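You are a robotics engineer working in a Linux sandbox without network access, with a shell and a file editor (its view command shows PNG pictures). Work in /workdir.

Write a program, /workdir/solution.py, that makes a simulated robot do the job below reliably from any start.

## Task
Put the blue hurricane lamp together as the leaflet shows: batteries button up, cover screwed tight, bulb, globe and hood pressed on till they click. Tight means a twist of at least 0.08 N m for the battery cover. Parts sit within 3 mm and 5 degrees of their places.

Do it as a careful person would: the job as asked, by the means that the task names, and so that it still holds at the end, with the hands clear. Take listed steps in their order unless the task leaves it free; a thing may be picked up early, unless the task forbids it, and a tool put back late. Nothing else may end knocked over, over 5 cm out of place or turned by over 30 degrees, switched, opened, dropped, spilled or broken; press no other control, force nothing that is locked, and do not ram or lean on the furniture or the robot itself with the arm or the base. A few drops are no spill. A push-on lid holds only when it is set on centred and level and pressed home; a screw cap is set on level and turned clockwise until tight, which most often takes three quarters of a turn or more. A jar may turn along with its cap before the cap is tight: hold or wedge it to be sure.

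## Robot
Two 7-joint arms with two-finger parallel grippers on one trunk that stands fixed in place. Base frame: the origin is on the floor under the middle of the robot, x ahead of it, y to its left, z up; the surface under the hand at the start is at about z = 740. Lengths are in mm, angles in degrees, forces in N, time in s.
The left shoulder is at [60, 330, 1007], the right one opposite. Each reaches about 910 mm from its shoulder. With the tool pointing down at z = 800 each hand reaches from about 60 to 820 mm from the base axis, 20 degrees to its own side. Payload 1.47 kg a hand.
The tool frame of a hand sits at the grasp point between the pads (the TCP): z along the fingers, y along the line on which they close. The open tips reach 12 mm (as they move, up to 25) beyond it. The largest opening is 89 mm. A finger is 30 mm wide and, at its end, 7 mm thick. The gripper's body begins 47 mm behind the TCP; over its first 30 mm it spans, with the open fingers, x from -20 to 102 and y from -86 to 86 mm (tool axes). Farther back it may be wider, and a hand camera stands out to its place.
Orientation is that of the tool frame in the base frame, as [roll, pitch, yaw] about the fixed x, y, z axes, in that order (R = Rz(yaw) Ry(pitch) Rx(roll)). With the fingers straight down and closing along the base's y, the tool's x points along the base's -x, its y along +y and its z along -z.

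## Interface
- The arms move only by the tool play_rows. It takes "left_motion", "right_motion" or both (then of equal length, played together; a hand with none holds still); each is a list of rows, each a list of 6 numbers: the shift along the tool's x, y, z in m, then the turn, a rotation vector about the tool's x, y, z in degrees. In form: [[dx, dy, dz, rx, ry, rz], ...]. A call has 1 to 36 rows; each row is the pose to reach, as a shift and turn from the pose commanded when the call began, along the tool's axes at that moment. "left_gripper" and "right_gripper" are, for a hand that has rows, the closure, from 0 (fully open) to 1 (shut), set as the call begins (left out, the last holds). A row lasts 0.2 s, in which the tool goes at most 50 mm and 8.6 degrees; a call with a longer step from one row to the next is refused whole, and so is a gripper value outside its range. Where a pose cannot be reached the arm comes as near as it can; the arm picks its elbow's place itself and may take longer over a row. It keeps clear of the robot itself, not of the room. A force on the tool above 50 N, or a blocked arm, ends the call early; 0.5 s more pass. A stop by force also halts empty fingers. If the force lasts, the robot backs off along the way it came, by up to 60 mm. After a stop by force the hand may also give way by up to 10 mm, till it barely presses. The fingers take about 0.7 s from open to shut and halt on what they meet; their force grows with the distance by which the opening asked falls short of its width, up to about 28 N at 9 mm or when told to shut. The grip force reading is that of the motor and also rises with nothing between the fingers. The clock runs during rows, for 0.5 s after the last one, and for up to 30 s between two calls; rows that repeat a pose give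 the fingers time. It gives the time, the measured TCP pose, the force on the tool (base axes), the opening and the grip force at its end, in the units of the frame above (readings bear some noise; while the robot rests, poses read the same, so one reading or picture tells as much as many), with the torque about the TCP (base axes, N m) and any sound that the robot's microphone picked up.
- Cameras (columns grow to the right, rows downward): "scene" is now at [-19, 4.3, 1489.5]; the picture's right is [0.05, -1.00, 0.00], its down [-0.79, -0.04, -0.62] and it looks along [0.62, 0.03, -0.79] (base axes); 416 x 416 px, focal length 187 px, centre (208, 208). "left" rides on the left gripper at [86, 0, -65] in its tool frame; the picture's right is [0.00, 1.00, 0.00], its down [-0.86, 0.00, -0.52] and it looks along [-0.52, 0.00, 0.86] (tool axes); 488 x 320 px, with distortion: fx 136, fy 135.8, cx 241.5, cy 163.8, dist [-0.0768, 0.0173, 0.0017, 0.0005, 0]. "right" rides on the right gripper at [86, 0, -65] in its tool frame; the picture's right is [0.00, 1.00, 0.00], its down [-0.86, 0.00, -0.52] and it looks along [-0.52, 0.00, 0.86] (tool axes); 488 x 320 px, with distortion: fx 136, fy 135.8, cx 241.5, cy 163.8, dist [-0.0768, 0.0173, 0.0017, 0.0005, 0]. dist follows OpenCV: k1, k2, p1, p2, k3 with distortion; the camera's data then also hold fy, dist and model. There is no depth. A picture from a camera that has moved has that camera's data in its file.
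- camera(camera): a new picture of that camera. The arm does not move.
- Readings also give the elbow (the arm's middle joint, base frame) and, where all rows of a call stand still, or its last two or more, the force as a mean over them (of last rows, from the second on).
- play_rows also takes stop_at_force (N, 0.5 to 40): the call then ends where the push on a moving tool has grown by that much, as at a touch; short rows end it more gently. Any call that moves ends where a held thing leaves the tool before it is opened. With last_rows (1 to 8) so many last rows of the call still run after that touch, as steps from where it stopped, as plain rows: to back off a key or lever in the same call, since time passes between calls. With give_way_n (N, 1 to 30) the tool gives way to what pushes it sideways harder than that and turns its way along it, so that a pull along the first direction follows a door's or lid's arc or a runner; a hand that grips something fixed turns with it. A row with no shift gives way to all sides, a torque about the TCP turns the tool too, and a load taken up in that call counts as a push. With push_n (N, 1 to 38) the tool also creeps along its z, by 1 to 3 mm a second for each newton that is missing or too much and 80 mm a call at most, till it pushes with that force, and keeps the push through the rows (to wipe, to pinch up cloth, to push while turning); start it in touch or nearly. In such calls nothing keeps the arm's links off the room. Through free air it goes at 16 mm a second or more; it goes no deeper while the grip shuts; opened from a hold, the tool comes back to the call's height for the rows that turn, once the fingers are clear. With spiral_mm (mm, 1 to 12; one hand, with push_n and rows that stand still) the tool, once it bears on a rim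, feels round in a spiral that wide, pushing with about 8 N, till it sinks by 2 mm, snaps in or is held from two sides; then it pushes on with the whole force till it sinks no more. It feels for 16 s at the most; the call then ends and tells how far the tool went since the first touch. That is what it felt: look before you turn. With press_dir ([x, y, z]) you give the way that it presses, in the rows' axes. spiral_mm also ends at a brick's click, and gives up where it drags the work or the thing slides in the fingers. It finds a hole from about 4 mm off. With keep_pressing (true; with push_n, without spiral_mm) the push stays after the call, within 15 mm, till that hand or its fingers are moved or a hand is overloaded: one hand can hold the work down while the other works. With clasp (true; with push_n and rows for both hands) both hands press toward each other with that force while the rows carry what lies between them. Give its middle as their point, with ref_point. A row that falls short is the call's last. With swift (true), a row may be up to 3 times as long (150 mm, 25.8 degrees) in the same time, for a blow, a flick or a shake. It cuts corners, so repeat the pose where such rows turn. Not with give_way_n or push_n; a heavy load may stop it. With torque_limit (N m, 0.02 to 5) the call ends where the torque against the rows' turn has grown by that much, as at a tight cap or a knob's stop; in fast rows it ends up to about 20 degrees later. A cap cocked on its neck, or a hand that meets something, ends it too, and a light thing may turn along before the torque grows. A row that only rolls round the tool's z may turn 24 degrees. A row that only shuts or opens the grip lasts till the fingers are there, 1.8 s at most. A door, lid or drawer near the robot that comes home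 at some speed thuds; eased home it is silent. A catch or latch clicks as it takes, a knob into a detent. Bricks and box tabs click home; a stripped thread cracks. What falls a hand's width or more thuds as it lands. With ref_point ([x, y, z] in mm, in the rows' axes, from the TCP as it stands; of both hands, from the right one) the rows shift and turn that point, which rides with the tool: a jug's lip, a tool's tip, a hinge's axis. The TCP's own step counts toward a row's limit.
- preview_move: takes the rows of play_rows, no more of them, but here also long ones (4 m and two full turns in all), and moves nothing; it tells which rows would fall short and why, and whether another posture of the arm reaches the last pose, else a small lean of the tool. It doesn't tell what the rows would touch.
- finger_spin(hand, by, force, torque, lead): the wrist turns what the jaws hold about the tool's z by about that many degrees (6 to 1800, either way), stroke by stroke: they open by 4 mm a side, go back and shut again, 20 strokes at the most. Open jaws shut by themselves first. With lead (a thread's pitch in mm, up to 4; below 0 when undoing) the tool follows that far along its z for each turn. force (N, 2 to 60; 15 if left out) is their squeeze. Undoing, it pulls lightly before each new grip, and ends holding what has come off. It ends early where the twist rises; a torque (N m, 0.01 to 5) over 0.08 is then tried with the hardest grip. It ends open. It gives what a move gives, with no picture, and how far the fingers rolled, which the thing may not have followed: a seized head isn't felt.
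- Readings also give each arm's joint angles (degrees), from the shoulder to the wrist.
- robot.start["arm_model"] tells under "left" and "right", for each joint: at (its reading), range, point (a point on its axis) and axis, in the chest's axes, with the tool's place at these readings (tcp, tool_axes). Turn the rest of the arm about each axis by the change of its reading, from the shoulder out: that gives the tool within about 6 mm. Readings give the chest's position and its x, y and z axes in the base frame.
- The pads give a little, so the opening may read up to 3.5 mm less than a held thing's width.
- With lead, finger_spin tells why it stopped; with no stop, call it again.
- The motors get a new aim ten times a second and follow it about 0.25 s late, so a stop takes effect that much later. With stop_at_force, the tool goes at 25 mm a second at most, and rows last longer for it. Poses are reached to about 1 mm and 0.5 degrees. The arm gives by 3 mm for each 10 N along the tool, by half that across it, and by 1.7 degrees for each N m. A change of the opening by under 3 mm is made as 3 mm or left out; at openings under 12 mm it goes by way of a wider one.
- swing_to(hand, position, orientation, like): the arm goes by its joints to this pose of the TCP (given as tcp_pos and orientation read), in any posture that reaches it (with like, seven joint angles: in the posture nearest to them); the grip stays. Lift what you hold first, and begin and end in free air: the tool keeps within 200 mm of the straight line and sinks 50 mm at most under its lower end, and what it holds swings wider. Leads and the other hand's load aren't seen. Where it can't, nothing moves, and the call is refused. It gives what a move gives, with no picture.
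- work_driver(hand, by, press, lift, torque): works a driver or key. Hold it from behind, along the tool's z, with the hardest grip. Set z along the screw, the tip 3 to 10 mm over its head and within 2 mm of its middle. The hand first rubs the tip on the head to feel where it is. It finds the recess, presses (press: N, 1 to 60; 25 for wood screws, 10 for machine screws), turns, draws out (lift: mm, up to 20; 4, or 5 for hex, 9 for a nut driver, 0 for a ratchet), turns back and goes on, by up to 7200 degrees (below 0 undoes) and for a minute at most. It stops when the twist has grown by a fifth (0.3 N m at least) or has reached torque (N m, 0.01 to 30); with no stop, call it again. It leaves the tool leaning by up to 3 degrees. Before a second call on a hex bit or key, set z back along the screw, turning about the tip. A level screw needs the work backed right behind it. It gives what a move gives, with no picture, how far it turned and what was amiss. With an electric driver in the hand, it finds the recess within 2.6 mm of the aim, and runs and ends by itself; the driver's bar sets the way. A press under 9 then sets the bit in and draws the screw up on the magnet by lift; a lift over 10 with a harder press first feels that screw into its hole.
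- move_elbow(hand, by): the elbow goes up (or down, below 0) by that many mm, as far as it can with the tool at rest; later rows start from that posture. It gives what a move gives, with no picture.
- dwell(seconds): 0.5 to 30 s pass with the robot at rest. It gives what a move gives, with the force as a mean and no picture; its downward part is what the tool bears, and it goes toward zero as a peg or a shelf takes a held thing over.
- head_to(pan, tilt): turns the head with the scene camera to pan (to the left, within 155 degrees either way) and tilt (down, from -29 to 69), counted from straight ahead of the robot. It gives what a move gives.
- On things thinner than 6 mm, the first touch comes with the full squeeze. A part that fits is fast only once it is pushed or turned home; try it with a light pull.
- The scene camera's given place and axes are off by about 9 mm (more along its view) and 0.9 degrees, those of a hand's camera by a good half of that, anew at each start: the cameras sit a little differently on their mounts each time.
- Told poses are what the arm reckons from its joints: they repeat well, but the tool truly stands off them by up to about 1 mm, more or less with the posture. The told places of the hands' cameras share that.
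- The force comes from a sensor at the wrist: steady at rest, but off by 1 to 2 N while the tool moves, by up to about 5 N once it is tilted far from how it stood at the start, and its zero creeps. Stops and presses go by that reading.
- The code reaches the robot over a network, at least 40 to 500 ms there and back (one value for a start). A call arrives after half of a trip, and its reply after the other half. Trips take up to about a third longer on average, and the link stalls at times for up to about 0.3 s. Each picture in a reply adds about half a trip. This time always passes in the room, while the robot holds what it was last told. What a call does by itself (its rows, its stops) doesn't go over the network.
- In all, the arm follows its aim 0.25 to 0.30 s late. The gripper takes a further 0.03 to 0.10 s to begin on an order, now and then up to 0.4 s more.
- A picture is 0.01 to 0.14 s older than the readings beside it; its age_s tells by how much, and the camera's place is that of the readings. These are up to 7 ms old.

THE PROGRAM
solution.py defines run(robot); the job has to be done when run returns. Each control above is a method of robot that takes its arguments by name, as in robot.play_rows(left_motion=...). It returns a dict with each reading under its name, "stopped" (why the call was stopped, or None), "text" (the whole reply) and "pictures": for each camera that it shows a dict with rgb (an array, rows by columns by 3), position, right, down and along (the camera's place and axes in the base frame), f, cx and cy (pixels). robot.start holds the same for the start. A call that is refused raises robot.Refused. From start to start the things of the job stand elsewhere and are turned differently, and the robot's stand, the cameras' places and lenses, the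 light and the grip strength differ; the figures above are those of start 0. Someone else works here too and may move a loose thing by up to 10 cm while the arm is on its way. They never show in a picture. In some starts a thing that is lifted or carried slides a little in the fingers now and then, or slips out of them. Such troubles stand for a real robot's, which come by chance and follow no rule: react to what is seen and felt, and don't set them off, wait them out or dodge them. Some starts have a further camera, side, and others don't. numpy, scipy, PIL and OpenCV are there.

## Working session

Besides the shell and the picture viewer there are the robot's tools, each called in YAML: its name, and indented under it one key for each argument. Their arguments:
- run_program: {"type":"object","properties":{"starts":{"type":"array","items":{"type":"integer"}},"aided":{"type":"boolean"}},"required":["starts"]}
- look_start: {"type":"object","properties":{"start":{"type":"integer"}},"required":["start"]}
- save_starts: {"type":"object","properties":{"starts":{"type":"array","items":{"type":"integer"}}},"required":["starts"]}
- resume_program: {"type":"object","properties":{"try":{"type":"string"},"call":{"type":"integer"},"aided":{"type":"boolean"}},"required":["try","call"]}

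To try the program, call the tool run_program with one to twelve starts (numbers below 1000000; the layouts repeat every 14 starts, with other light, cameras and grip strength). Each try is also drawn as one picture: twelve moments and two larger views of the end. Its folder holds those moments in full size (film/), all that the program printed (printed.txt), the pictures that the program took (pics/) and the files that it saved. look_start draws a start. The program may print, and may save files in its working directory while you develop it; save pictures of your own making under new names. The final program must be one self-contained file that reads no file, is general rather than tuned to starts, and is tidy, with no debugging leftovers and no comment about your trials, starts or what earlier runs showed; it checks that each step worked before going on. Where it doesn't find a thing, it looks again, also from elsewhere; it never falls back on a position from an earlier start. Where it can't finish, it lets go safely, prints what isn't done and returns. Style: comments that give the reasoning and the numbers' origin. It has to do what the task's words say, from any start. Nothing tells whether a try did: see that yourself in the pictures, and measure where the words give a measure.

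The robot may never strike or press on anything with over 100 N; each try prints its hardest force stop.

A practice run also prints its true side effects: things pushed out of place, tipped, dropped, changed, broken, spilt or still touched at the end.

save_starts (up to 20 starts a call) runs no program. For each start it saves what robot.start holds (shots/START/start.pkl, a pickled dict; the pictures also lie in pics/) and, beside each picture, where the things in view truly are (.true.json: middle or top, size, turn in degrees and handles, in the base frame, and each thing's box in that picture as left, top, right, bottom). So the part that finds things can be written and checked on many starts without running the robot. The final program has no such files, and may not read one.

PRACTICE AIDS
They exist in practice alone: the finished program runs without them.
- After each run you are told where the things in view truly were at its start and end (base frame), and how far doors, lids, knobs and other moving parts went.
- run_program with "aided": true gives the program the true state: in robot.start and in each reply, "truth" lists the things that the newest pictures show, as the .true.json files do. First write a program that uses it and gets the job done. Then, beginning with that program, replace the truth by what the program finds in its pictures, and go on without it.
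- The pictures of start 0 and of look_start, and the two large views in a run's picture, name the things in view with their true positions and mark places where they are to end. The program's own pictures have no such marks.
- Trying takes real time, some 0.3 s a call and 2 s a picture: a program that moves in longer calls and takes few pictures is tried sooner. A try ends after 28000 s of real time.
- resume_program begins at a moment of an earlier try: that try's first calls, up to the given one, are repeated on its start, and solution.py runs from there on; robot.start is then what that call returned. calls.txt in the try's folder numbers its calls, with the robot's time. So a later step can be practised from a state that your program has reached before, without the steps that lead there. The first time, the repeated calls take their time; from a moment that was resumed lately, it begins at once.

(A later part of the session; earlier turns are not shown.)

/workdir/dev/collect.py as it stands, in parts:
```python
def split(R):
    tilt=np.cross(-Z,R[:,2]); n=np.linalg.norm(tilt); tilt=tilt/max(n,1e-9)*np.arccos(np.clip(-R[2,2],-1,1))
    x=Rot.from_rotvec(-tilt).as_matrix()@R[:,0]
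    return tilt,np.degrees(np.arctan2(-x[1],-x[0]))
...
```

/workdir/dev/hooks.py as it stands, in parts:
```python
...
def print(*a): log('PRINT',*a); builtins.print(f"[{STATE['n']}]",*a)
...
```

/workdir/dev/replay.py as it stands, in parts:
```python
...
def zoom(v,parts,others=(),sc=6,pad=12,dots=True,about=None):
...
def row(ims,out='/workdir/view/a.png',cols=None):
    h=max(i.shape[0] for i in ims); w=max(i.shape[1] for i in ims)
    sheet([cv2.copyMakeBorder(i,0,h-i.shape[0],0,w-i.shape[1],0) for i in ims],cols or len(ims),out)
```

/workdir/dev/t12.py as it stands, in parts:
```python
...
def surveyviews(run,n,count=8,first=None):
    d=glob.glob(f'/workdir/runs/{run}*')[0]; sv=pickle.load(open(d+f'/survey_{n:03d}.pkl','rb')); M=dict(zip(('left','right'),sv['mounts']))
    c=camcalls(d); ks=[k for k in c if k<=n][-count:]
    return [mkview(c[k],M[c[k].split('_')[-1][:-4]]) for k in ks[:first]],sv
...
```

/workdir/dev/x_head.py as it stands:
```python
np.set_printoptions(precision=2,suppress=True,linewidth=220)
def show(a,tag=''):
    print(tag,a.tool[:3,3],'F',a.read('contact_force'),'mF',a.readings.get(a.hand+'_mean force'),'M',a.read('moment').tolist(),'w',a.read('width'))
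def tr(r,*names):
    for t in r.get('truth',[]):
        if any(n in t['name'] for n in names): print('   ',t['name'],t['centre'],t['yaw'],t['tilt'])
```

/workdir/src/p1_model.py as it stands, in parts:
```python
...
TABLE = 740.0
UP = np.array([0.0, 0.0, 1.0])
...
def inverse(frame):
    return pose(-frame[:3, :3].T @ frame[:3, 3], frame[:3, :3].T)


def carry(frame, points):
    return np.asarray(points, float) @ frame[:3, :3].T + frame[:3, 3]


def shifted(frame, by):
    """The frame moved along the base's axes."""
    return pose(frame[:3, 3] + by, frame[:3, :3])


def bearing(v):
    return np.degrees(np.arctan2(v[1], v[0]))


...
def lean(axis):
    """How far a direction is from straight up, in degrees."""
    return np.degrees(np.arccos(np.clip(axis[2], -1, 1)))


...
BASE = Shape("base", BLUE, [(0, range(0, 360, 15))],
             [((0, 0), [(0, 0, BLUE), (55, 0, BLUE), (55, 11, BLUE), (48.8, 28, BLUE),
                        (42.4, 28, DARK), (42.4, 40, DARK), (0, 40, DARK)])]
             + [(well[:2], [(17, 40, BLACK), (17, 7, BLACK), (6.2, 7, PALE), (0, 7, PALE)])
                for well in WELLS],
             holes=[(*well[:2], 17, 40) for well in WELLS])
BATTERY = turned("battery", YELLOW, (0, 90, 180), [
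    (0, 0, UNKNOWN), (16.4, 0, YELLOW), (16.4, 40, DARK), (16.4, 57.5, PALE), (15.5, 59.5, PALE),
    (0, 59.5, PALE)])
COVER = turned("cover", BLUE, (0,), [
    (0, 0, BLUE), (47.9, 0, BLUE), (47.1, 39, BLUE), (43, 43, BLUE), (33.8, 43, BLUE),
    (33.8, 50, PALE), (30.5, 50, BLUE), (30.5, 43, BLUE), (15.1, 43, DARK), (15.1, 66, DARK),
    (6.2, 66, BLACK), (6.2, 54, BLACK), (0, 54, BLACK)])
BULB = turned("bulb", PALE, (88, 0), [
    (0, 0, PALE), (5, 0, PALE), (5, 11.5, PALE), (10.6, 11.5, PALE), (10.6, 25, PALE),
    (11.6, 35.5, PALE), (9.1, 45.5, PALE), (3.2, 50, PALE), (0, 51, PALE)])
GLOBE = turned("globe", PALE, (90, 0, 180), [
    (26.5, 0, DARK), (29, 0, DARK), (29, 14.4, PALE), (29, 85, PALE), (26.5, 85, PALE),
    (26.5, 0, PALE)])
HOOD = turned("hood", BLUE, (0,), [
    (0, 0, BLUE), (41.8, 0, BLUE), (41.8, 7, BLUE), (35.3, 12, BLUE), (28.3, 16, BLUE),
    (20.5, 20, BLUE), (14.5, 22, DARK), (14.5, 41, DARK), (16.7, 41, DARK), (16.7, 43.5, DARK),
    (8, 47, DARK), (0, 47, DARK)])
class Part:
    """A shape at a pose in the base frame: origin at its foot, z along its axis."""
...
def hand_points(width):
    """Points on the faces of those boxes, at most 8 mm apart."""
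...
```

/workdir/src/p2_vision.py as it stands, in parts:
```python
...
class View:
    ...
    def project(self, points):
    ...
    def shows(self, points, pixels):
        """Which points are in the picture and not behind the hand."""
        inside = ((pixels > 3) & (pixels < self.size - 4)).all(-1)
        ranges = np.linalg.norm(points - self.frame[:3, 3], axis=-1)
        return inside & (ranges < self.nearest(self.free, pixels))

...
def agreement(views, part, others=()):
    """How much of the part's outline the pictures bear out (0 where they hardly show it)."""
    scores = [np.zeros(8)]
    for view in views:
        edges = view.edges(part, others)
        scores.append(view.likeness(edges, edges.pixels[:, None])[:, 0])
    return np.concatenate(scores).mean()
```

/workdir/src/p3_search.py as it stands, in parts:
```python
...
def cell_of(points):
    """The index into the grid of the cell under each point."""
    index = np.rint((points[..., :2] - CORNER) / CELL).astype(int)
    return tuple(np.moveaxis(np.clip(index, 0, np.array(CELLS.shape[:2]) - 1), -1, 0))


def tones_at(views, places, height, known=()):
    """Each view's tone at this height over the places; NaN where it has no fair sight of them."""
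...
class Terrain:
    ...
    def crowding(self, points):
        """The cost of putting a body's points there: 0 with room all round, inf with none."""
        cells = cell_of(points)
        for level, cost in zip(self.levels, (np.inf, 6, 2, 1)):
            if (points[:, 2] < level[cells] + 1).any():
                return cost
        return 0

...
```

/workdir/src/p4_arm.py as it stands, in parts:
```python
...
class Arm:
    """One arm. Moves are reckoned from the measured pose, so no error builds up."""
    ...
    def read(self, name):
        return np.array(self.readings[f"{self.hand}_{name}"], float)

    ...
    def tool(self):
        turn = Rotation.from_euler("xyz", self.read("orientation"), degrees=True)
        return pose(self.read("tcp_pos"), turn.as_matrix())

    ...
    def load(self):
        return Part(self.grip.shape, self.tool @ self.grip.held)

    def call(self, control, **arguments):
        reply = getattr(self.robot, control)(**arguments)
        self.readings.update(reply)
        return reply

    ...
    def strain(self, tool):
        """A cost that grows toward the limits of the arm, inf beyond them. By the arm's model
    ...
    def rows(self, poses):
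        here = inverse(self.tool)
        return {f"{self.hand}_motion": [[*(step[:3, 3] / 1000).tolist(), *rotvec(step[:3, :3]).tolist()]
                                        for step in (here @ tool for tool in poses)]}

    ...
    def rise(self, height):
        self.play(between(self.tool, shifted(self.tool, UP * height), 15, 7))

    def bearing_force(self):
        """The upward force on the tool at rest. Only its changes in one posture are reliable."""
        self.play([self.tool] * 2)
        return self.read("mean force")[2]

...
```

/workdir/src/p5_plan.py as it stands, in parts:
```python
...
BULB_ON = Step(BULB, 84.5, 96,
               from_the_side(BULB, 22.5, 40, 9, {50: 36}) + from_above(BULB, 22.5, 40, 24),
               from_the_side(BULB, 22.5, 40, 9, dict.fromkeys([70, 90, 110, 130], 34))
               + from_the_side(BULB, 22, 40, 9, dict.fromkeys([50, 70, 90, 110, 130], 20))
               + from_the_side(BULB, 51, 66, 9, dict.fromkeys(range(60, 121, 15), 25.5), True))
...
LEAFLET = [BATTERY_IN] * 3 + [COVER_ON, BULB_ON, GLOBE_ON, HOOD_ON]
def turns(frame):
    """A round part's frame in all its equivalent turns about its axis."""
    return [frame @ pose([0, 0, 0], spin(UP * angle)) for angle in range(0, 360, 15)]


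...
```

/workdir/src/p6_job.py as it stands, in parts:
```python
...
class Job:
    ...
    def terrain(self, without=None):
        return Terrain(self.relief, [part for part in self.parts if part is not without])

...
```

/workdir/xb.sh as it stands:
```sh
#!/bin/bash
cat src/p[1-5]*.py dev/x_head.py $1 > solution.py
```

```bash
cd /workdir/dev && cat > t14.py <<'E'
from replay import *
for f in sorted(glob.glob('/workdir/src/p[456]*.py')): exec(compile(open(f).read(),f,'exec'),globals())
SHAPES={s.name:s for s in (BASE,BATTERY,COVER,BULB,GLOBE,HOOD)}
class R: start={}
def job(run,n,todo):
    sv=pickle.load(open(glob.glob(f'/workdir/runs/{run}*')[0]+f'/survey_{n:03d}.pkl','rb'))
    j=Job(R); P=[Part(SHAPES[k],f) for k,f in sv['parts']]; j.lamp,*j.loose=P; j.table=sv['table']; j.relief=sv['relief']; j.to_do=LEAFLET[-todo:]
    return j
if __name__=='__main__':
    j=job('028_start1',186,3)
    b=[p for p in j.loose if p.shape is BULB][0]; print(b.middle,bearing(b.axis),lean(b.axis))
    T=j.terrain(without=b)
    for arm in j.arms:
      for k,g in enumerate(BULB_ON.grips+BULB_ON.spares):
        hand=np.vstack([hand_points(g.width), hand_points(g.opening)])
        o=[]
        for f in turns(b.frame):
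            t=f@inverse(g.held); s=arm.strain(t)
            if s<np.inf: o.append((round(s,1),round(arm.strain(shifted(t,70*UP)),1),T.crowding(carry(t,hand))))
        print(arm.hand,k,o)
    h=T.levels[0]; f=cv2.applyColorMap(((h-TABLE)*2).clip(0,255).astype(np.uint8),cv2.COLORMAP_TURBO); f[j.table&(h<=TABLE)]=90
    f[cell_of(b.hull)]=255
    cv2.imwrite('/workdir/view/a.png',cv2.resize(f[::-1,::-1],None,fx=2,fy=2,interpolation=0))
E
python3 t14.py
```

```text
[ 783.06 -132.28  751.23] -107.11199404598914 88.00004060873098
left 0 []
left 1 []
left 2 []
left 3 []
left 4 []
left 5 []
left 6 [(np.float64(3.9), np.float64(3.5), inf), (np.float64(4.0), np.float64(3.5), inf)]
left 7 [(np.float64(3.3), np.float64(2.9), inf), (np.float64(3.4), np.float64(2.8), inf)]
left 8 [(np.float64(3.3), np.float64(2.9), inf), (np.float64(3.6), np.float64(3.0), inf)]
left 9 [(np.float64(3.2), np.float64(2.7), inf), (np.float64(3.5), np.float64(2.9), inf)]
left 10 [(np.float64(4.1), np.float64(3.5), inf)]
left 11 [(np.float64(4.4), np.float64(3.8), inf)]
left 12 []
left 13 []
left 14 [(np.float64(5.4), np.float64(4.8), inf)]
left 15 [(np.float64(4.0), np.float64(3.4), inf)]
left 16 [(np.float64(3.7), np.float64(3.3), inf), (np.float64(3.9), np.float64(3.3), inf)]
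left 17 [(np.float64(3.1), np.float64(2.7), inf), (np.float64(3.2), np.float64(2.7), inf)]
left 18 [(np.float64(3.2), np.float64(2.7), inf), (np.float64(3.5), np.float64(2.9), inf)]
left 19 [(np.float64(3.1), np.float64(2.6), inf), (np.float64(3.4), np.float64(2.9), inf)]
left 20 [(np.float64(3.9), np.float64(3.4), inf)]
left 21 [(np.float64(4.3), np.float64(3.8), inf)]
left 22 [(np.float64(3.2), np.float64(2.8), inf), (np.float64(3.2), np.float64(2.7), inf)]
left 23 []
left 24 [(np.float64(3.2), np.float64(2.7), inf), (np.float64(3.2), np.float64(2.7), inf)]
left 25 []
left 26 [(np.float64(3.2), np.float64(2.7), inf), (np.float64(3.3), np.float64(2.7), inf)]
left 27 []
left 28 [(np.float64(3.0), np.float64(2.6), inf), (np.float64(3.1), np.float64(2.6), inf)]
left 29 []
left 30 [(np.float64(2.9), np.float64(2.5), inf), (np.float64(3.1), np.float64(2.5), inf)]
left 31 []
right 0 [(np.float64(1.8), np.float64(1.7), inf), (np.float64(1.1), np.float64(1.0), inf), (np.float64(1.1), np.float64(1.1), inf), (np.float64(1.5), np.float64(1.5), inf)]
right 1 [(np.float64(2.4), np.float64(2.3), inf), (np.float64(1.6), np.float64(1.5), inf), (np.float64(1.5), np.float64(1.4), inf), (np.float64(1.7), np.float64(1.7), inf)]
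right 2 []
right 3 []
right 4 [(np.float64(2.4), np.float64(2.5), inf), (np.float64(0.8), np.float64(0.8), inf), (np.float64(0.7), np.float64(0.6), inf), (np.float64(1.0), np.float64(1.0), inf), (np.float64(1.6), np.float64(1.6), inf)]
right 5 [(np.float64(3.2), np.float64(3.3), inf), (np.float64(1.6), np.float64(1.6), inf), (np.float64(1.5), np.float64(1.4), inf), (np.float64(1.8), np.float64(1.8), inf), (np.float64(2.3), np.float64(2.3), inf)]
right 6 [(np.float64(1.7), np.float64(1.8), inf), (np.float64(0.9), np.float64(0.8), inf), (np.float64(1.0), np.float64(0.9), inf), (np.float64(1.5), np.float64(1.5), inf)]
right 7 [(np.float64(2.9), np.float64(3.0), inf), (np.float64(2.1), np.float64(2.1), inf), (np.float64(2.4), np.float64(2.3), inf), (np.float64(3.0), np.float64(3.0), inf)]
right 8 [(np.float64(2.6), np.float64(2.5), inf), (np.float64(1.9), np.float64(1.8), inf), (np.float64(2.2), np.float64(2.0), inf)]
right 9 [(np.float64(4.4), np.float64(4.3), inf), (np.float64(4.0), np.float64(3.9), inf), (np.float64(4.6), np.float64(4.4), inf)]
right 10 []
right 11 []
right 12 [(np.float64(1.9), np.float64(1.9), inf), (np.float64(1.1), np.float64(1.1), inf), (np.float64(1.1), np.float64(1.1), inf), (np.float64(1.5), np.float64(1.5), inf)]
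right 13 [(np.float64(2.6), np.float64(2.5), inf), (np.float64(1.7), np.float64(1.6), inf), (np.float64(1.5), np.float64(1.5), inf), (np.float64(1.7), np.float64(1.7), inf)]
right 14 [(np.float64(2.7), inf, inf), (np.float64(1.0), np.float64(1.0), inf), (np.float64(0.7), np.float64(0.7), inf), (np.float64(1.0), np.float64(1.0), inf), (np.float64(1.6), np.float64(1.6), inf)]
right 15 [(np.float64(3.5), inf, inf), (np.float64(1.8), np.float64(1.8), inf), (np.float64(1.5), np.float64(1.5), inf), (np.float64(1.8), np.float64(1.8), inf), (np.float64(2.4), np.float64(2.4), inf)]
right 16 [(np.float64(2.1), np.float64(2.2), inf), (np.float64(1.0), np.float64(1.0), inf), (np.float64(1.1), np.float64(1.0), inf), (np.float64(1.6), np.float64(1.5), inf)]
right 17 [(np.float64(3.2), np.float64(3.3), inf), (np.float64(2.3), np.float64(2.3), inf), (np.float64(2.5), np.float64(2.4), inf), (np.float64(3.1), np.float64(3.1), inf)]
right 18 [(np.float64(3.1), np.float64(3.0), inf), (np.float64(2.2), np.float64(2.0), inf), (np.float64(2.4), np.float64(2.1), inf)]
right 19 [(np.float64(4.9), np.float64(4.8), inf), (np.float64(4.3), np.float64(4.2), inf), (np.float64(4.8), np.float64(4.6), inf)]
right 20 []
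right 21 []
right 22 [(np.float64(2.1), np.float64(2.2), inf), (np.float64(1.0), np.float64(0.9), inf), (np.float64(1.0), np.float64(1.0), inf), (np.float64(1.6), np.float64(1.5), inf)]
right 23 [(np.float64(4.2), np.float64(4.3), inf), (np.float64(2.9), np.float64(2.9), inf), (np.float64(2.8), np.float64(2.7), inf), (np.float64(3.2), np.float64(3.2), inf)]
right 24 [(np.float64(2.0), np.float64(2.1), inf), (np.float64(1.0), np.float64(0.9), inf), (np.float64(1.0), np.float64(1.0), inf), (np.float64(1.6), np.float64(1.5), inf)]
right 25 [(np.float64(4.1), np.float64(4.2), inf), (np.float64(2.9), np.float64(2.8), inf), (np.float64(2.8), np.float64(2.7), inf), (np.float64(3.2), np.float64(3.1), inf)]
right 26 [(np.float64(1.9), np.float64(2.0), inf), (np.float64(0.9), np.float64(0.9), inf), (np.float64(1.0), np.float64(1.0), inf), (np.float64(1.6), np.float64(1.5), inf)]
right 27 [(np.float64(4.0), np.float64(4.1), inf), (np.float64(2.9), np.float64(2.8), inf), (np.float64(2.8), np.float64(2.7), inf), (np.float64(3.2), np.float64(3.2), inf)]
right 28 [(np.float64(1.8), np.float64(1.9), inf), (np.float64(0.9), np.float64(0.8), inf), (np.float64(1.0), np.float64(0.9), inf), (np.float64(1.6), np.float64(1.5), inf)]
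right 29 [(np.float64(3.9), np.float64(3.9), inf), (np.float64(2.8), np.float64(2.8), inf), (np.float64(2.8), np.float64(2.7), inf), (np.float64(3.2), np.float64(3.1), inf)]
right 30 [(np.float64(1.7), np.float64(1.8), inf), (np.float64(0.9), np.float64(0.8), inf), (np.float64(1.0), np.float64(0.9), inf), (np.float64(1.6), np.float64(1.5), inf)]
right 31 [(np.float64(3.8), np.float64(3.8), inf), (np.float64(2.7), np.float64(2.7), inf), (np.float64(2.7), np.float64(2.7), inf), (np.float64(3.2), np.float64(3.1), inf)]
```

View /workdir/view/a.png

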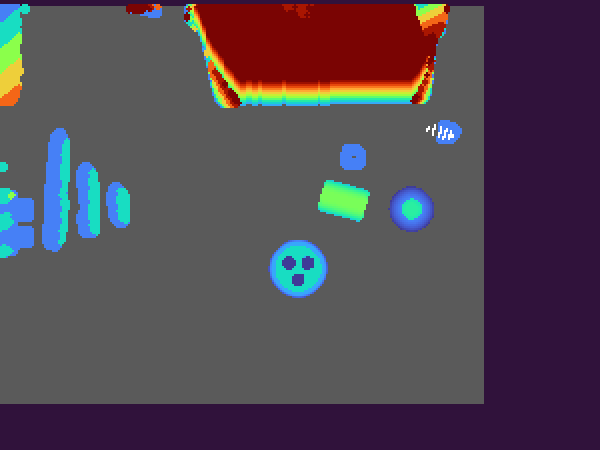

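```bash
cd /workdir/dev && cat > t15.py <<'E'
from t12 import *
views,sv=surveyviews('028_start1',186,8)
known=[Part(SHAPES[n],f) for n,f in sv['parts']]
p=[k for k in known if k.shape is BULB][0]
row([zoom(v,[p],known,sc=6,pad=16) for v in views if v.shows(p.middle,v.project(p.middle))],cols=4)
print(agreement(views,p,known),[v.name for v in views])
c=np.array([783,-145.]); print(tones_at(views,c[None],5,known)[:,0])
E
python3 t15.py; grep -n "bulb" /workdir/runs/028_start1/log.txt | head -5
```

```text
0.8375483800778695 ['191_left', '194_left', '198_left', '201_left', '206_right', '210_right', '213_right', '216_right']
[[nan nan nan]
 [nan nan nan]
 [nan nan nan]
 [nan nan nan]
 [nan nan nan]
 [nan nan nan]
 [nan nan nan]
 [nan nan nan]]
40:    bulb [ 783.4 -132.8  751.2] tilt 88 head -107
197:PRINT Setback: neither hand can take the bulb as it lies.
237:    bulb [ 783.1 -132.3  751.2] tilt 88 head -107
238:PRINT Setback: neither hand can take the bulb as it lies.
278:    bulb [ 782.8 -132.3  751.2] tilt 88 head -107
```

View /workdir/view/a.png

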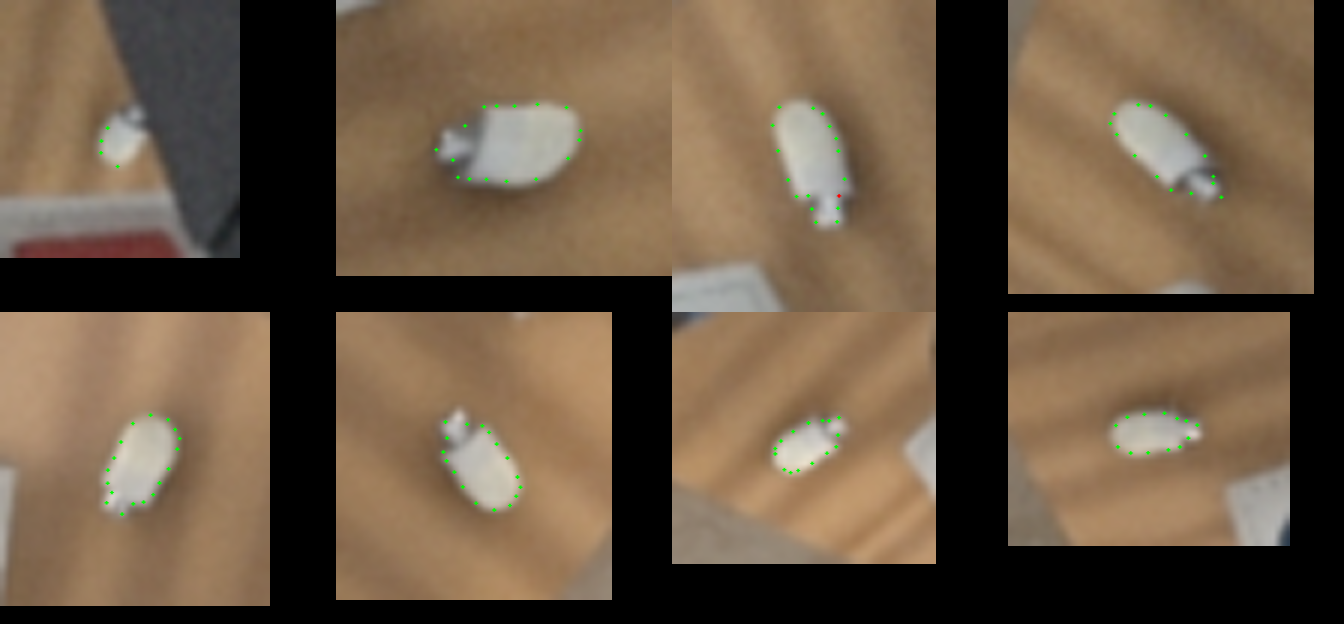

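```bash
cd /workdir && grep -n "FASTEN" runs/028_start[2346]/log.txt | grep -v battery; grep -B12 "FASTEN bulb" runs/028_start4/log.txt | cut -c1-260; grep -B10 "FASTEN globe" runs/028_start4/log.txt | cut -c1-260;  grep -B10 "FASTEN hood" runs/028_start4/log.txt | cut -c1-260
```

```text
runs/028_start2/log.txt:270:FASTEN cover gap 7.2 -> 0.5 True
runs/028_start2/log.txt:309:FASTEN bulb gap 13.5 -> 3.0 True
runs/028_start2/log.txt:348:FASTEN globe gap 0.4 -> 0.4 False
runs/028_start2/log.txt:370:FASTEN globe gap 0.7 -> 0.7 False
runs/028_start2/log.txt:392:FASTEN globe gap 0.4 -> 0.8 True
runs/028_start2/log.txt:498:FASTEN hood gap 8.7 -> -0.3 True
runs/028_start3/log.txt:166:FASTEN cover gap 7.6 -> 0.9 True
runs/028_start3/log.txt:230:FASTEN bulb gap 1.9 -> 0.3 True
runs/028_start3/log.txt:340:FASTEN globe gap 0.6 -> 3.0 False
runs/028_start3/log.txt:362:FASTEN globe gap 4.7 -> -1.5 True
runs/028_start3/log.txt:402:FASTEN hood gap 2.9 -> 3.1 False
runs/028_start3/log.txt:424:FASTEN hood gap 2.7 -> 2.7 False
runs/028_start3/log.txt:446:FASTEN hood gap 2.9 -> 3.1 False
runs/028_start3/log.txt:531:FASTEN hood gap 2.5 -> 2.6 False
runs/028_start3/log.txt:554:FASTEN hood gap 2.1 -> 2.2 False
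runs/028_start3/log.txt:577:FASTEN hood gap 2.9 -> 3.4 False
runs/028_start3/log.txt:663:FASTEN hood gap 1.5 -> 1.6 False
runs/028_start3/log.txt:686:FASTEN hood gap 1.2 -> 1.1 False
runs/028_start3/log.txt:708:FASTEN hood gap 1.6 -> 1.7 False
runs/028_start3/log.txt:794:FASTEN hood gap 2.1 -> 2.1 False
runs/028_start3/log.txt:817:FASTEN hood gap 2.3 -> 2.5 False
runs/028_start3/log.txt:841:FASTEN hood gap 2.5 -> 2.0 False
runs/028_start3/log.txt:926:FASTEN hood gap 8.6 -> -0.1 True
runs/028_start4/log.txt:292:FASTEN cover gap 7.3 -> 1.3 True
runs/028_start4/log.txt:331:FASTEN bulb gap 12.5 -> 2.7 True
runs/028_start4/log.txt:370:FASTEN globe gap 1.0 -> 1.1 True
runs/028_start4/log.txt:410:FASTEN hood gap 3.0 -> 2.4 True
runs/028_start6/log.txt:214:FASTEN cover gap 8.2 -> 1.1 True
runs/028_start6/log.txt:278:FASTEN bulb gap 15.1 -> 3.9 True
runs/028_start6/log.txt:343:FASTEN globe gap 1.4 -> 2.0 True
runs/028_start6/log.txt:382:FASTEN hood gap 10.0 -> -0.1 True
  held bulb moved [0.  0.1 0. ] [0.  0.2 0. ] agree 0.58 err [-0.1 -1.   1.8] at [663, -174, 871] y146 tilt 1/0 TRUEHELD [-2.6 -0.5 26.8]
#248 472.8 l play_rows [2] at [ 646.8 -163.3  886.5] F [ 1.3  0.8 -0.8] w 22.9 j [ 26  45  14  84 -82   7  76] el 1177 
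#249 473.9 l play_rows [2] at [ 646.8 -163.3  886.5] F [ 1.3  0.8 -0.9] w 22.9 j [ 26  45  14  84 -82   7  76] el 1177 
#250 475.8 l play_rows [13, 4] at [ 647.4 -163.3  879.2] F [ 1.3  0.7 -0.8] w 22.9 j [ 26  46  13  83 -83   7  77] el 1174 ["stopped in row 6 (left hand): the force on the tool changed by as much as was asked; the commanded pose now lies on the row's line, as 
#251 477.1 l play_rows [10, 4] at [ 647.4 -163.1  879.3] F [ 1.1  1.1 -0.9] w 22.9 j [ 26  46  12  83 -84   6  78] el 1174 ["stopped in row 4 (left hand): the force on the tool changed by as much as was asked; the commanded pose now lies on the row's line, as 
#252 495.1 l play_rows [2, 24, 4] at [ 647.2 -164.3  869.1] F [1.  0.5 6.7] w 22.9 j [ 29  47   9  82 -87   6  84] el 1170 ['the left tool went since the first touch: [-0.3, -0.8, -1.2]']
#253 496.2 l play_rows [2] at [ 647.2 -164.2  869.1] F [1.  0.5 6.6] w 22.9 j [ 29  47   9  82 -87   6  84] el 1170 
#254 497.1 l play_rows [1] at [ 646.9 -163.4  869.3] F [1.7 0.7 3. ] w 22.9 j [ 29  47   9  82 -87   5  84] el 1170 
#255 498.1 l play_rows [2] at [ 646.9 -163.3  869.3] F [1.7 0.4 3. ] w 22.9 j [ 29  47   9  82 -87   5  84] el 1170 
#256 499.0 l play_rows [1] at [ 647.1 -163.2  869.6] F [ 2.3 -1.2 -0.4] w 22.9 j [ 28  47   9  82 -86   6  82] el 1170 
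#257 500.1 l play_rows [2] at [ 646.8 -163.   869.6] F [ 3.2 -2.  -0.9] w 22.9 j [ 29  47   9  82 -86   6  83] el 1171 
#258 501.0 l play_rows [1] at [ 647.  -163.   869.4] F [ 0.9 -0.1  3.5] w 22.9 j [ 29  47   9  82 -87   5  84] el 1170 
FASTEN bulb gap 12.5 -> 2.7 True
#280 539.8 l play_rows [2] at [ 653.7 -169.   888.5] F [ 1.2  0.8 -1.2] w 58.0 j [ 48  45 -12  90 -18  -4  28] el 1178 
#281 542.7 l play_rows [11, 4] at [ 654.2 -169.2  874. ] F [1.3 0.8 0. ] w 58.0 j [ 49  47 -14  90 -18  -6  28] el 1170 ["stopped in row 11 (left hand): the force on the tool changed by as much as was asked; the commanded pose now lies on the row's line, as fa
#282 544.3 l play_rows [4, 4] at [ 654.5 -168.5  874.1] F [1.3 0.5 0.2] w 58.0 j [ 48  47 -13  90 -18  -5  28] el 1171 ["stopped in row 4 (left hand): the force on the tool changed by as much as was asked; the commanded pose now lies on the row's line, as far 
#283 561.8 l play_rows [2, 24, 4] at [ 651.1 -169.3  873.6] F [4.2 6.1 6.9] w 58.0 j [ 52  47 -17  90 -16  -6  29] el 1170 ['the left tool went since the first touch: [-3.4, -0.6, -0.2]']
#284 562.9 l play_rows [2] at [ 651.1 -169.5  873.6] F [5.2 5.7 7. ] w 58.0 j [ 53  47 -18  90 -16  -6  30] el 1170 
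#285 563.7 l play_rows [1] at [ 651.1 -169.5  873.9] F [6.4 3.6 2.2] w 58.0 j [ 52  47 -17  90 -16  -5  29] el 1171 
#286 564.8 l play_rows [2] at [ 651.  -169.6  874. ] F [6.2 3.8 2.4] w 58.0 j [ 52  47 -17  90 -16  -5  29] el 1171 
#287 565.7 l play_rows [1] at [ 650.4 -169.8  874.6] F [ 7.3  2.4 -1.2] w 58.0 j [ 52  47 -17  90 -16  -5  29] el 1172 
#288 566.8 l play_rows [2] at [ 650.4 -169.7  874.6] F [ 7.1  2.6 -1.2] w 58.0 j [ 52  47 -17  90 -16  -4  29] el 1172 
#289 567.6 l play_rows [1] at [ 650.6 -169.6  874.2] F [6.1 4.  2.2] w 58.0 j [ 52  47 -17  90 -16  -5  29] el 1171 
FASTEN globe gap 1.0 -> 1.1 True
#312 604.8 r play_rows [11, 4] at [ 657.8 -174.5  949. ] F [-0.4 -1.2 -0.5] w 33.1 j [  7  14   8 113  -6  28   8] el 1279 ["stopped in row 8 (right hand): the force on the tool changed by as much as was asked; the commanded pose now lies on the row's line, as
#313 606.4 r play_rows [6, 4] at [ 657.2 -174.8  946.4] F [-0.5 -1.4  1. ] w 33.7 j [  7  14   8 113  -7  28   9] el 1279 ["stopped in row 5 (right hand): the force on the tool changed by as much as was asked; the commanded pose now lies on the row's line, as 
#314 607.8 r play_rows [5, 4] at [ 658.1 -174.3  946.3] F [-0.4 -1.   0.7] w 33.7 j [  7  14   8 113  -7  28   9] el 1278 ["stopped in row 4 (right hand): the force on the tool changed by as much as was asked; the commanded pose now lies on the row's line, as 
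#315 625.1 r play_rows [2, 24, 4] at [ 658.  -174.3  945.1] F [-1.8 -1.2  7.8] w 33.7 j [  6  14   9 114  -6  26   7] el 1279 ['the right tool went since the first touch: [0.0, -0.2, -1.0]']
#316 626.1 r play_rows [2] at [ 658.1 -174.3  945.1] F [-1.8 -1.2  7.6] w 33.7 j [  6  14   9 114  -6  26   7] el 1279 
#317 627.0 r play_rows [1] at [ 657.1 -174.7  945.5] F [-0.2 -1.   2.2] w 33.7 j [  7  14   8 113  -6  27   8] el 1279 
#318 628.1 r play_rows [2] at [ 656.9 -174.8  945.5] F [-0.4 -0.7  2.5] w 33.7 j [  7  14   8 113  -7  27   8] el 1279 
#319 629.0 r play_rows [1] at [ 656.4 -175.6  946.7] F [-0.2 -1.3 -0.8] w 33.7 j [  7  14   8 113  -6  28   8] el 1279 
#320 630.0 r play_rows [2] at [ 656.7 -175.3  947.5] F [-0.6 -1.2 -0.8] w 33.7 j [  7  14   8 113  -6  28   8] el 1279 
#321 630.9 r play_rows [1] at [ 657.  -175.1  945.6] F [-0.8 -0.9  1.2] w 33.7 j [  7  14   8 113  -7  27   8] el 1279 
FASTEN hood gap 3.0 -> 2.4 True
```

```bash
cd /workdir && cat > dev/x3.py <<'E'
def run(robot):
    a=Arm(robot,'left'); show(a,'start')
    r=a.call('play_rows',**a.rows([a.tool]*12),push_n=22,press_dir=(-a.tool[2,:3]).tolist())
    print([l for l in r['text'].split('\n') if not l.startswith(('left_','right_','chest','head'))], r.get('heard'))
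    show(a,'pressed'); print(a.read('grip_force'))
    for k in range(5):
        f=a.bearing_force(); print('bearing',f,a.tool[:3,3]); 
        if f<1: break
        a.rise(0.6*(f+.8))
    for k in range(4):
        a.rise(2); print('pull',a.bearing_force(),a.tool[:3,3])
E
./xb.sh dev/x3.py; sed -n 250,256p runs/028_start4/calls.txt
```

```text
250 475.8 s play_rows
251 477.1 s play_rows
252 495.1 s play_rows
253 496.2 s play_rows
254 497.1 s play_rows
255 498.1 s play_rows
256 499.0 s play_rows
```

resume_program:
  try: "028_start4"
  call: 252
  aided: true

```text
start 4: the program ran to its end; ended at 513 s after 16 calls; force stops 0; side effects: lamp bulb is still touched; picture: runs/029_start4/film.png
truly, at the start (base frame, mm): lamp base middle [661.0, -174.0, 760.0], turned -18.0 degrees; yellow battery middle [646.0, 158.0, 770.0], turned -115.0 degrees; yellow battery middle [580.0, 134.0, 770.0], turned -79.0 degrees; yellow battery middle [616.0, 241.0, 770.0], turned 77.0 degrees; battery cover middle [435.0, 129.0, 773.0], turned 108.0 degrees; lamp bulb middle [478.0, 283.0, 751.0], turned 80.0 degrees; lamp globe middle [561.0, 335.0, 769.0], turned -82.0 degrees; lamp hood middle [575.0, 24.0, 763.0], turned 137.0 degrees; driftwood stick middle [590.0, 505.0, 747.0], turned 1.0 degrees; bulb holder middle [680.0, 40.0, 748.0], turned -90.0 degrees; driftwood stick middle [600.0, 565.0, 747.0], turned -2.0 degrees
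truly, at the end (base frame, mm): lamp base middle [662.0, -174.0, 761.0], turned -18.0 degrees; yellow battery middle [668.0, -154.0, 778.0], turned -119.0 degrees; yellow battery middle [641.0, -179.0, 778.0], turned -158.0 degrees; yellow battery middle [676.0, -190.0, 778.0], turned -44.0 degrees; battery cover middle [662.0, -174.0, 804.0], turned 93.0 degrees; lamp bulb middle [661.0, -173.0, 851.0], turned 146.0 degrees; lamp globe middle [561.0, 335.0, 769.0], turned -82.0 degrees; lamp hood middle [575.0, 24.0, 763.0], turned 137.0 degrees; bulb holder middle [680.0, 40.0, 748.0], turned -90.0 degrees; leaflet middle [889.0, 100.0, 873.0], turned -90.0 degrees
start [ 647.1 -164.4  869.2] F [1.  0.5 6.7] mF [1.13, 1.2, 6.71] M [-0.21, -0.08, -0.14] w 22.9
['clock: 498.2', "left joints allow a turn about the tool's z of: [260.0, -90.0]", 'heard: snap'] snap
pressed [ 648.1 -164.2  867.4] F [-5.   6.3 22.1] mF [-4.27, 6.07, 19.12] M [-0.26, -0.28, -0.15] w 22.9
27.8
bearing 22.17 [ 648.2 -164.3  867.4]
bearing 8.48 [ 648.2 -164.3  867.7]
bearing 3.65 [ 647.4 -164.1  868.1]
bearing 0.75 [ 647.2 -163.9  868.2]
pull -0.97 [ 647.  -163.9  868.3]
pull -2.75 [ 646.7 -163.6  868.4]
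pull -4.38 [ 646.3 -163.2  868.6]
pull -5.38 [ 645.7 -162.5  868.8]
```

```bash
cd /workdir && grep -h -B2 "PRINT Setback" runs/02[38]_start[2-6]/log.txt | grep -v "^    \|preview" | cut -c1-75,105-330 | grep -v "^--" | head -90
```

```text
#63 127.6 l play_rows [1, 1.0] at [711.1 420.3 804.7] F [0.1 0.3 0.4] w 32. 1169 
#64 128.9 l play_rows [3] at [710.8 420.3 844.3] F [0.3 0.2 0.1] w 0.0 j [-['stopped in row 3 (left hand): the held thing left the tool; the commanded pose is now the measured one']
PRINT Setback: the battery has slipped out of the left hand.
#131 247.4 l play_rows [16] at [482.6 271.6 890.2] F [0.6 0.  0.6] w 0.0 j  el 1302 ['stopped in row 5 (left hand): the held thing left the tool; the commanded pose is now the measured one']
PRINT Setback: the battery has slipped out of the left hand.
FASTEN cover gap 2.1 -> 2.1 False
PRINT The cover has not gone home; lining it up again.
PRINT Setback: the cover won't go home.
FASTEN cover gap 0.5 -> 0.5 False
PRINT The cover has not gone home; lining it up again.
PRINT Setback: the cover won't go home.
FASTEN cover gap 0.4 -> 0.4 False
PRINT The cover has not gone home; lining it up again.
PRINT Setback: the cover won't go home.
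FASTEN cover gap 1.3 -> 1.3 False
PRINT The cover has not gone home; lining it up again.
PRINT Setback: the cover won't go home.
#422 746.9 l play_rows [21] at [671.8 323.2 962.6] F [ 0.8 -1.3  0.7] w 0.0  72  -25] el 1233 ['heard: thud', 'stopped in row 16 (left hand): the held thing left the tool; the commanded pose is now the measured one']
PRINT Setback: the cover has slipped out of the left hand.
#513 915.5 r play_rows [16] at [ 379.5 -329.5 1091.5] F [0.2 0.1 0.3] w 88.   95  -59] el 1238 
#514 919.2 r swing_to [] at [ 380.2 -330.3 1089.6] F [ 0.2 -0.4  0.4] w 88.-90] el 1286 
PRINT Setback: the lamp's base is not to be seen.
#605 1089.1 r play_rows [16] at [ 380.3 -329.3 1090.8] F [0.2 0.1 0.7] w 888   96  -58] el 1238 
#606 1092.8 r swing_to [] at [ 379.8 -330.3 1090.2] F [ 0.1 -0.2  0.2] w 88 -89] el 1286 
PRINT Setback: the lamp's base is not to be seen.
  sight base moved [0. 0. 0.] 0.0 agree 0.00 err [-0.   1.4  0. ] at [466.00/0 mount [2.6 6.6 3.1]
  held globe moved [0. 0. 0.] [0. 0. 0.] agree 0.67 err [ 0.4  2.2 -0.2] at tilt 0/0
PRINT Setback: the base is no longer where it was.
  sight base moved [0. 0. 0.] 0.0 agree 0.00 err [-0.1  2.6  0. ] at [466.00/0 mount [2.6 6.6 3.1]
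  held globe moved [0. 0. 0.] [0. 0. 0.] agree 0.67 err [0.  2.5 0.5] at [4ilt 0/0
PRINT Setback: the base is no longer where it was.
  sight base moved [0. 0. 0.] 0.0 agree 0.00 err [0.5 3.  0. ] at [466.0, 4 mount [2.6 6.6 3.1]
  held globe moved [0. 0. 0.] [0. 0. 0.] agree 0.61 err [0.4 2.4 0.7] at [4lt 0/0
PRINT Setback: the base is no longer where it was.
  sight base moved [0. 0. 0.] 0.0 agree 0.00 err [0.6 3.1 0. ] at [466.0, 4 mount [2.6 6.6 3.1]
  held globe moved [0. 0. 0.] [0. 0. 0.] agree 0.62 err [0.1 2.5 1.3] at [4ilt 0/0
PRINT Setback: the base is no longer where it was.
  sight base moved [0. 0. 0.] 0.0 agree 0.00 err [0.6 3.2 0. ] at [466.0, 4 mount [2.6 6.6 3.1]
  held globe moved [0. 0. 0.] [0. 0. 0.] agree 0.63 err [0.2 2.6 1.2] at [4lt 1/0
PRINT Setback: the base is no longer where it was.
  sight base moved [0. 0. 0.] 0.0 agree 0.00 err [0.6 3.  0. ] at [466.0, 4 mount [2.6 6.6 3.1]
  held globe moved [0. 0. 0.] [0. 0. 0.] agree 0.72 err [ 0.1 -1.2  0.4] at21 tilt 1/0
PRINT Setback: the base is no longer where it was.
  sight base moved [0. 0. 0.] 0.0 agree 0.00 err [0.7 3.  0. ] at [466.0, 4 mount [2.6 6.6 3.1]
  held globe moved [0. 0. 0.] [0. 0. 0.] agree 0.60 err [0.4 1.5 1.2] at [4lt 0/0
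PRINT Setback: the base is no longer where it was.
FASTEN cover gap 3.9 -> 3.9 False
PRINT The cover has not gone home; lining it up again.
PRINT Setback: the cover won't go home.
FASTEN cover gap 1.7 -> 1.7 False
PRINT The cover has not gone home; lining it up again.
PRINT Setback: the cover won't go home.
FASTEN cover gap 3.3 -> 3.3 False
PRINT The cover has not gone home; lining it up again.
PRINT Setback: the cover won't go home.
FASTEN cover gap 2.3 -> 2.3 False
PRINT The cover has not gone home; lining it up again.
PRINT Setback: the cover won't go home.
FASTEN cover gap 3.7 -> 3.7 False
PRINT The cover has not gone home; lining it up again.
PRINT Setback: the cover won't go home.
FASTEN cover gap 2.7 -> 2.7 False
PRINT The cover has not gone home; lining it up again.
PRINT Setback: the cover won't go home.
FASTEN cover gap 2.3 -> 2.3 False
PRINT The cover has not gone home; lining it up again.
PRINT Setback: the cover won't go home.
#35 73.2 l camera [] at [556.2 277.1 842.9] F [-0.1  0.2  0.1] w 48.4 j [-1 1276 
  sight battery moved [1.8 5.6 0. ] -0.0 agree 0.07 err [-44.2 -19.   -0.2] 0/0 mount [1.8 0.6 6. ]
PRINT Setback: the battery is no longer where it was.
#125 225.2 l play_rows [1, 1.0] at [419.7 273.9 804.4] F [0.2 0.2 0.2] w 32  -8] el 1302 
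#126 226.6 l play_rows [3] at [420.2 273.4 845.1] F [0.3 0.3 0.2] w 0.0 j [el 1303 ['stopped in row 3 (left hand): the held thing left the tool; the commanded pose is now the measured one']
PRINT Setback: the battery has slipped out of the left hand.
  sight base moved [-10.9   1.9  -0. ] -0.0 agree 0.00 err [-2.2  4.4  0. ]t 0/0 mount [ 1.8 -0.1  9.7]
  held hood moved [ 1.2 -0.1 -0.4] [ 0.2 -0.2  0.1] agree 0.73 err [0.2 0.30 tilt 1/0 TRUEHELD [-6.6  0.2 29.5]
PRINT Setback: the base is no longer where it was.
#207 453.1 l camera [] at [453.2  74.9 835.7] F [-0.5 -0.6  1. ] w 77.6 j [el 1214 
  sight globe moved [ 1.4 -0.1  0. ] -1.2 agree 0.06 err [76.9 -0.8  0. ] a/90 mount [2.3 5.6 2.9]
PRINT Setback: the globe is no longer where it was.
FASTEN hood gap 2.9 -> 3.1 False
PRINT The hood has not gone home; lining it up again.
PRINT Setback: the hood won't go home.
FASTEN hood gap 2.9 -> 3.4 False
PRINT The hood has not gone home; lining it up again.
PRINT Setback: the hood won't go home.
FASTEN hood gap 1.6 -> 1.7 False
PRINT The hood has not gone home; lining it up again.
PRINT Setback: the hood won't go home.
FASTEN hood gap 2.5 -> 2.0 False
PRINT The hood has not gone home; lining it up again.
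```

```bash
cd /workdir && for r in 2 3 4 5 6; do echo == $r; grep -h -B2 "PRINT Setback" runs/028_start$r/log.txt | grep -v "^    \|preview" | cut -c1-200 | grep "slipped\|no longer\|held thing\|agree 0.0\|agree 0.1\|agree 0.2"; done; grep -h "TRUEHELD" runs/028_start[25]/log.txt | sed 's/ moved.*TRUEHELD//' | paste -sd' ' | fold -w 220
```

```text
== 2
  sight battery moved [1.8 5.6 0. ] -0.0 agree 0.07 err [-44.2 -19.   -0.2] at [605, 301, 770] y152 tilt 0/0 mount [1.8 0.6 6. ]
PRINT Setback: the battery is no longer where it was.
#126 226.6 l play_rows [3] at [420.2 273.4 845.1] F [0.3 0.3 0.2] w 0.0 j [-20 -10  30 148   7  40 -12] el 1303 ['stopped in row 3 (left hand): the held thing left the tool; the commanded pose is now 
PRINT Setback: the battery has slipped out of the left hand.
  sight base moved [-10.9   1.9  -0. ] -0.0 agree 0.00 err [-2.2  4.4  0. ] at [722, 267, 760] y-149 tilt 0/0 mount [ 1.8 -0.1  9.7]
PRINT Setback: the base is no longer where it was.
== 3
  sight globe moved [ 1.4 -0.1  0. ] -1.2 agree 0.06 err [76.9 -0.8  0. ] at [378, 90, 769] y179 tilt 90/90 mount [2.3 5.6 2.9]
PRINT Setback: the globe is no longer where it was.
== 4
  sight battery moved [-1.4 -1.6  0. ] 0.0 agree 0.02 err [-66.1 -25.5  -0.2] at [646, 158, 770] y-115 tilt 0/0 mount [-0.6 -5.1  2.9]
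PRINT Setback: the battery is no longer where it was.
== 5
#78 153.4 l play_rows [12] at [601.9 190.6 891.6] F [-0.2  0.1 -0.2] w 0.0 j [  0  22  17 102  -8  57 -12] el 1260 ['stopped in row 5 (left hand): the held thing left the tool; the commanded pose is n
PRINT Setback: the battery has slipped out of the left hand.
#148 287.3 l play_rows [16] at [513.3 310.9 849.3] F [ 0.3  0.5 -0.2] w 0.0 j [-15   7  18 130  -4  43 -10] el 1292 ['stopped in row 1 (left hand): the held thing left the tool; the commanded pose is 
PRINT Setback: the battery has slipped out of the left hand.
== 6
PRINT Setback: the cover is no longer where it was.
  held battery [ 3.5 -0.  34.2]   held battery [ 3.2  0.  34.6]   held battery [ 3.   0.4 34.9]   held battery [-5.7  0.4 34.3]   held battery [-5.1  0.4 34.3]   held battery [-5.3 -0.2 34. ]   held battery [-4.2  0.  35
. ]   held battery [-3.5  0.3 34.1]   held battery [-4.3  0.5 35.3]   held cover [-1.4  0.7 43.1]   held cover [-1.1  0.4 44. ]   held cover [-1.7  0.7 43.4]   held bulb [-2.5  0.7 27.9]   held bulb [-2.9  0.2 27. ]   he
ld bulb [-3.2  0.9 26.5]   held globe [-5.1 -0.6 16.3]   held globe [-6.7 -0.  16.5]   held globe [-6.4  0.9 16.3]   held globe [-5.5  0.2 16.5]   held globe [-6.3  0.2 16.4]   held globe [-6.4  0.4 16.1]   held globe [-
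6.1  0.3 15.7]   held hood [-7.   0.3 29. ]   held hood [-6.6  0.2 29.5]   held hood [-6.6  0.9 28.7]   held hood [-7.9  1.  28.8]   held hood [-8.3  0.6 28.4]   held hood [-8.2  0.3 28.2]   held battery [-5.9  1.  34.6]
   held battery [-6.2  1.  34.7]   held battery [-7.   0.9 34.6]   held battery [ 1.9  1.6 33.2]   held battery [ 3.5  0.8 34.6]   held battery [ 3.7  0.5 35.4]   held battery [ 3.3  0.9 34.7]   held battery [ -8.  -45.6
  88.8]
```

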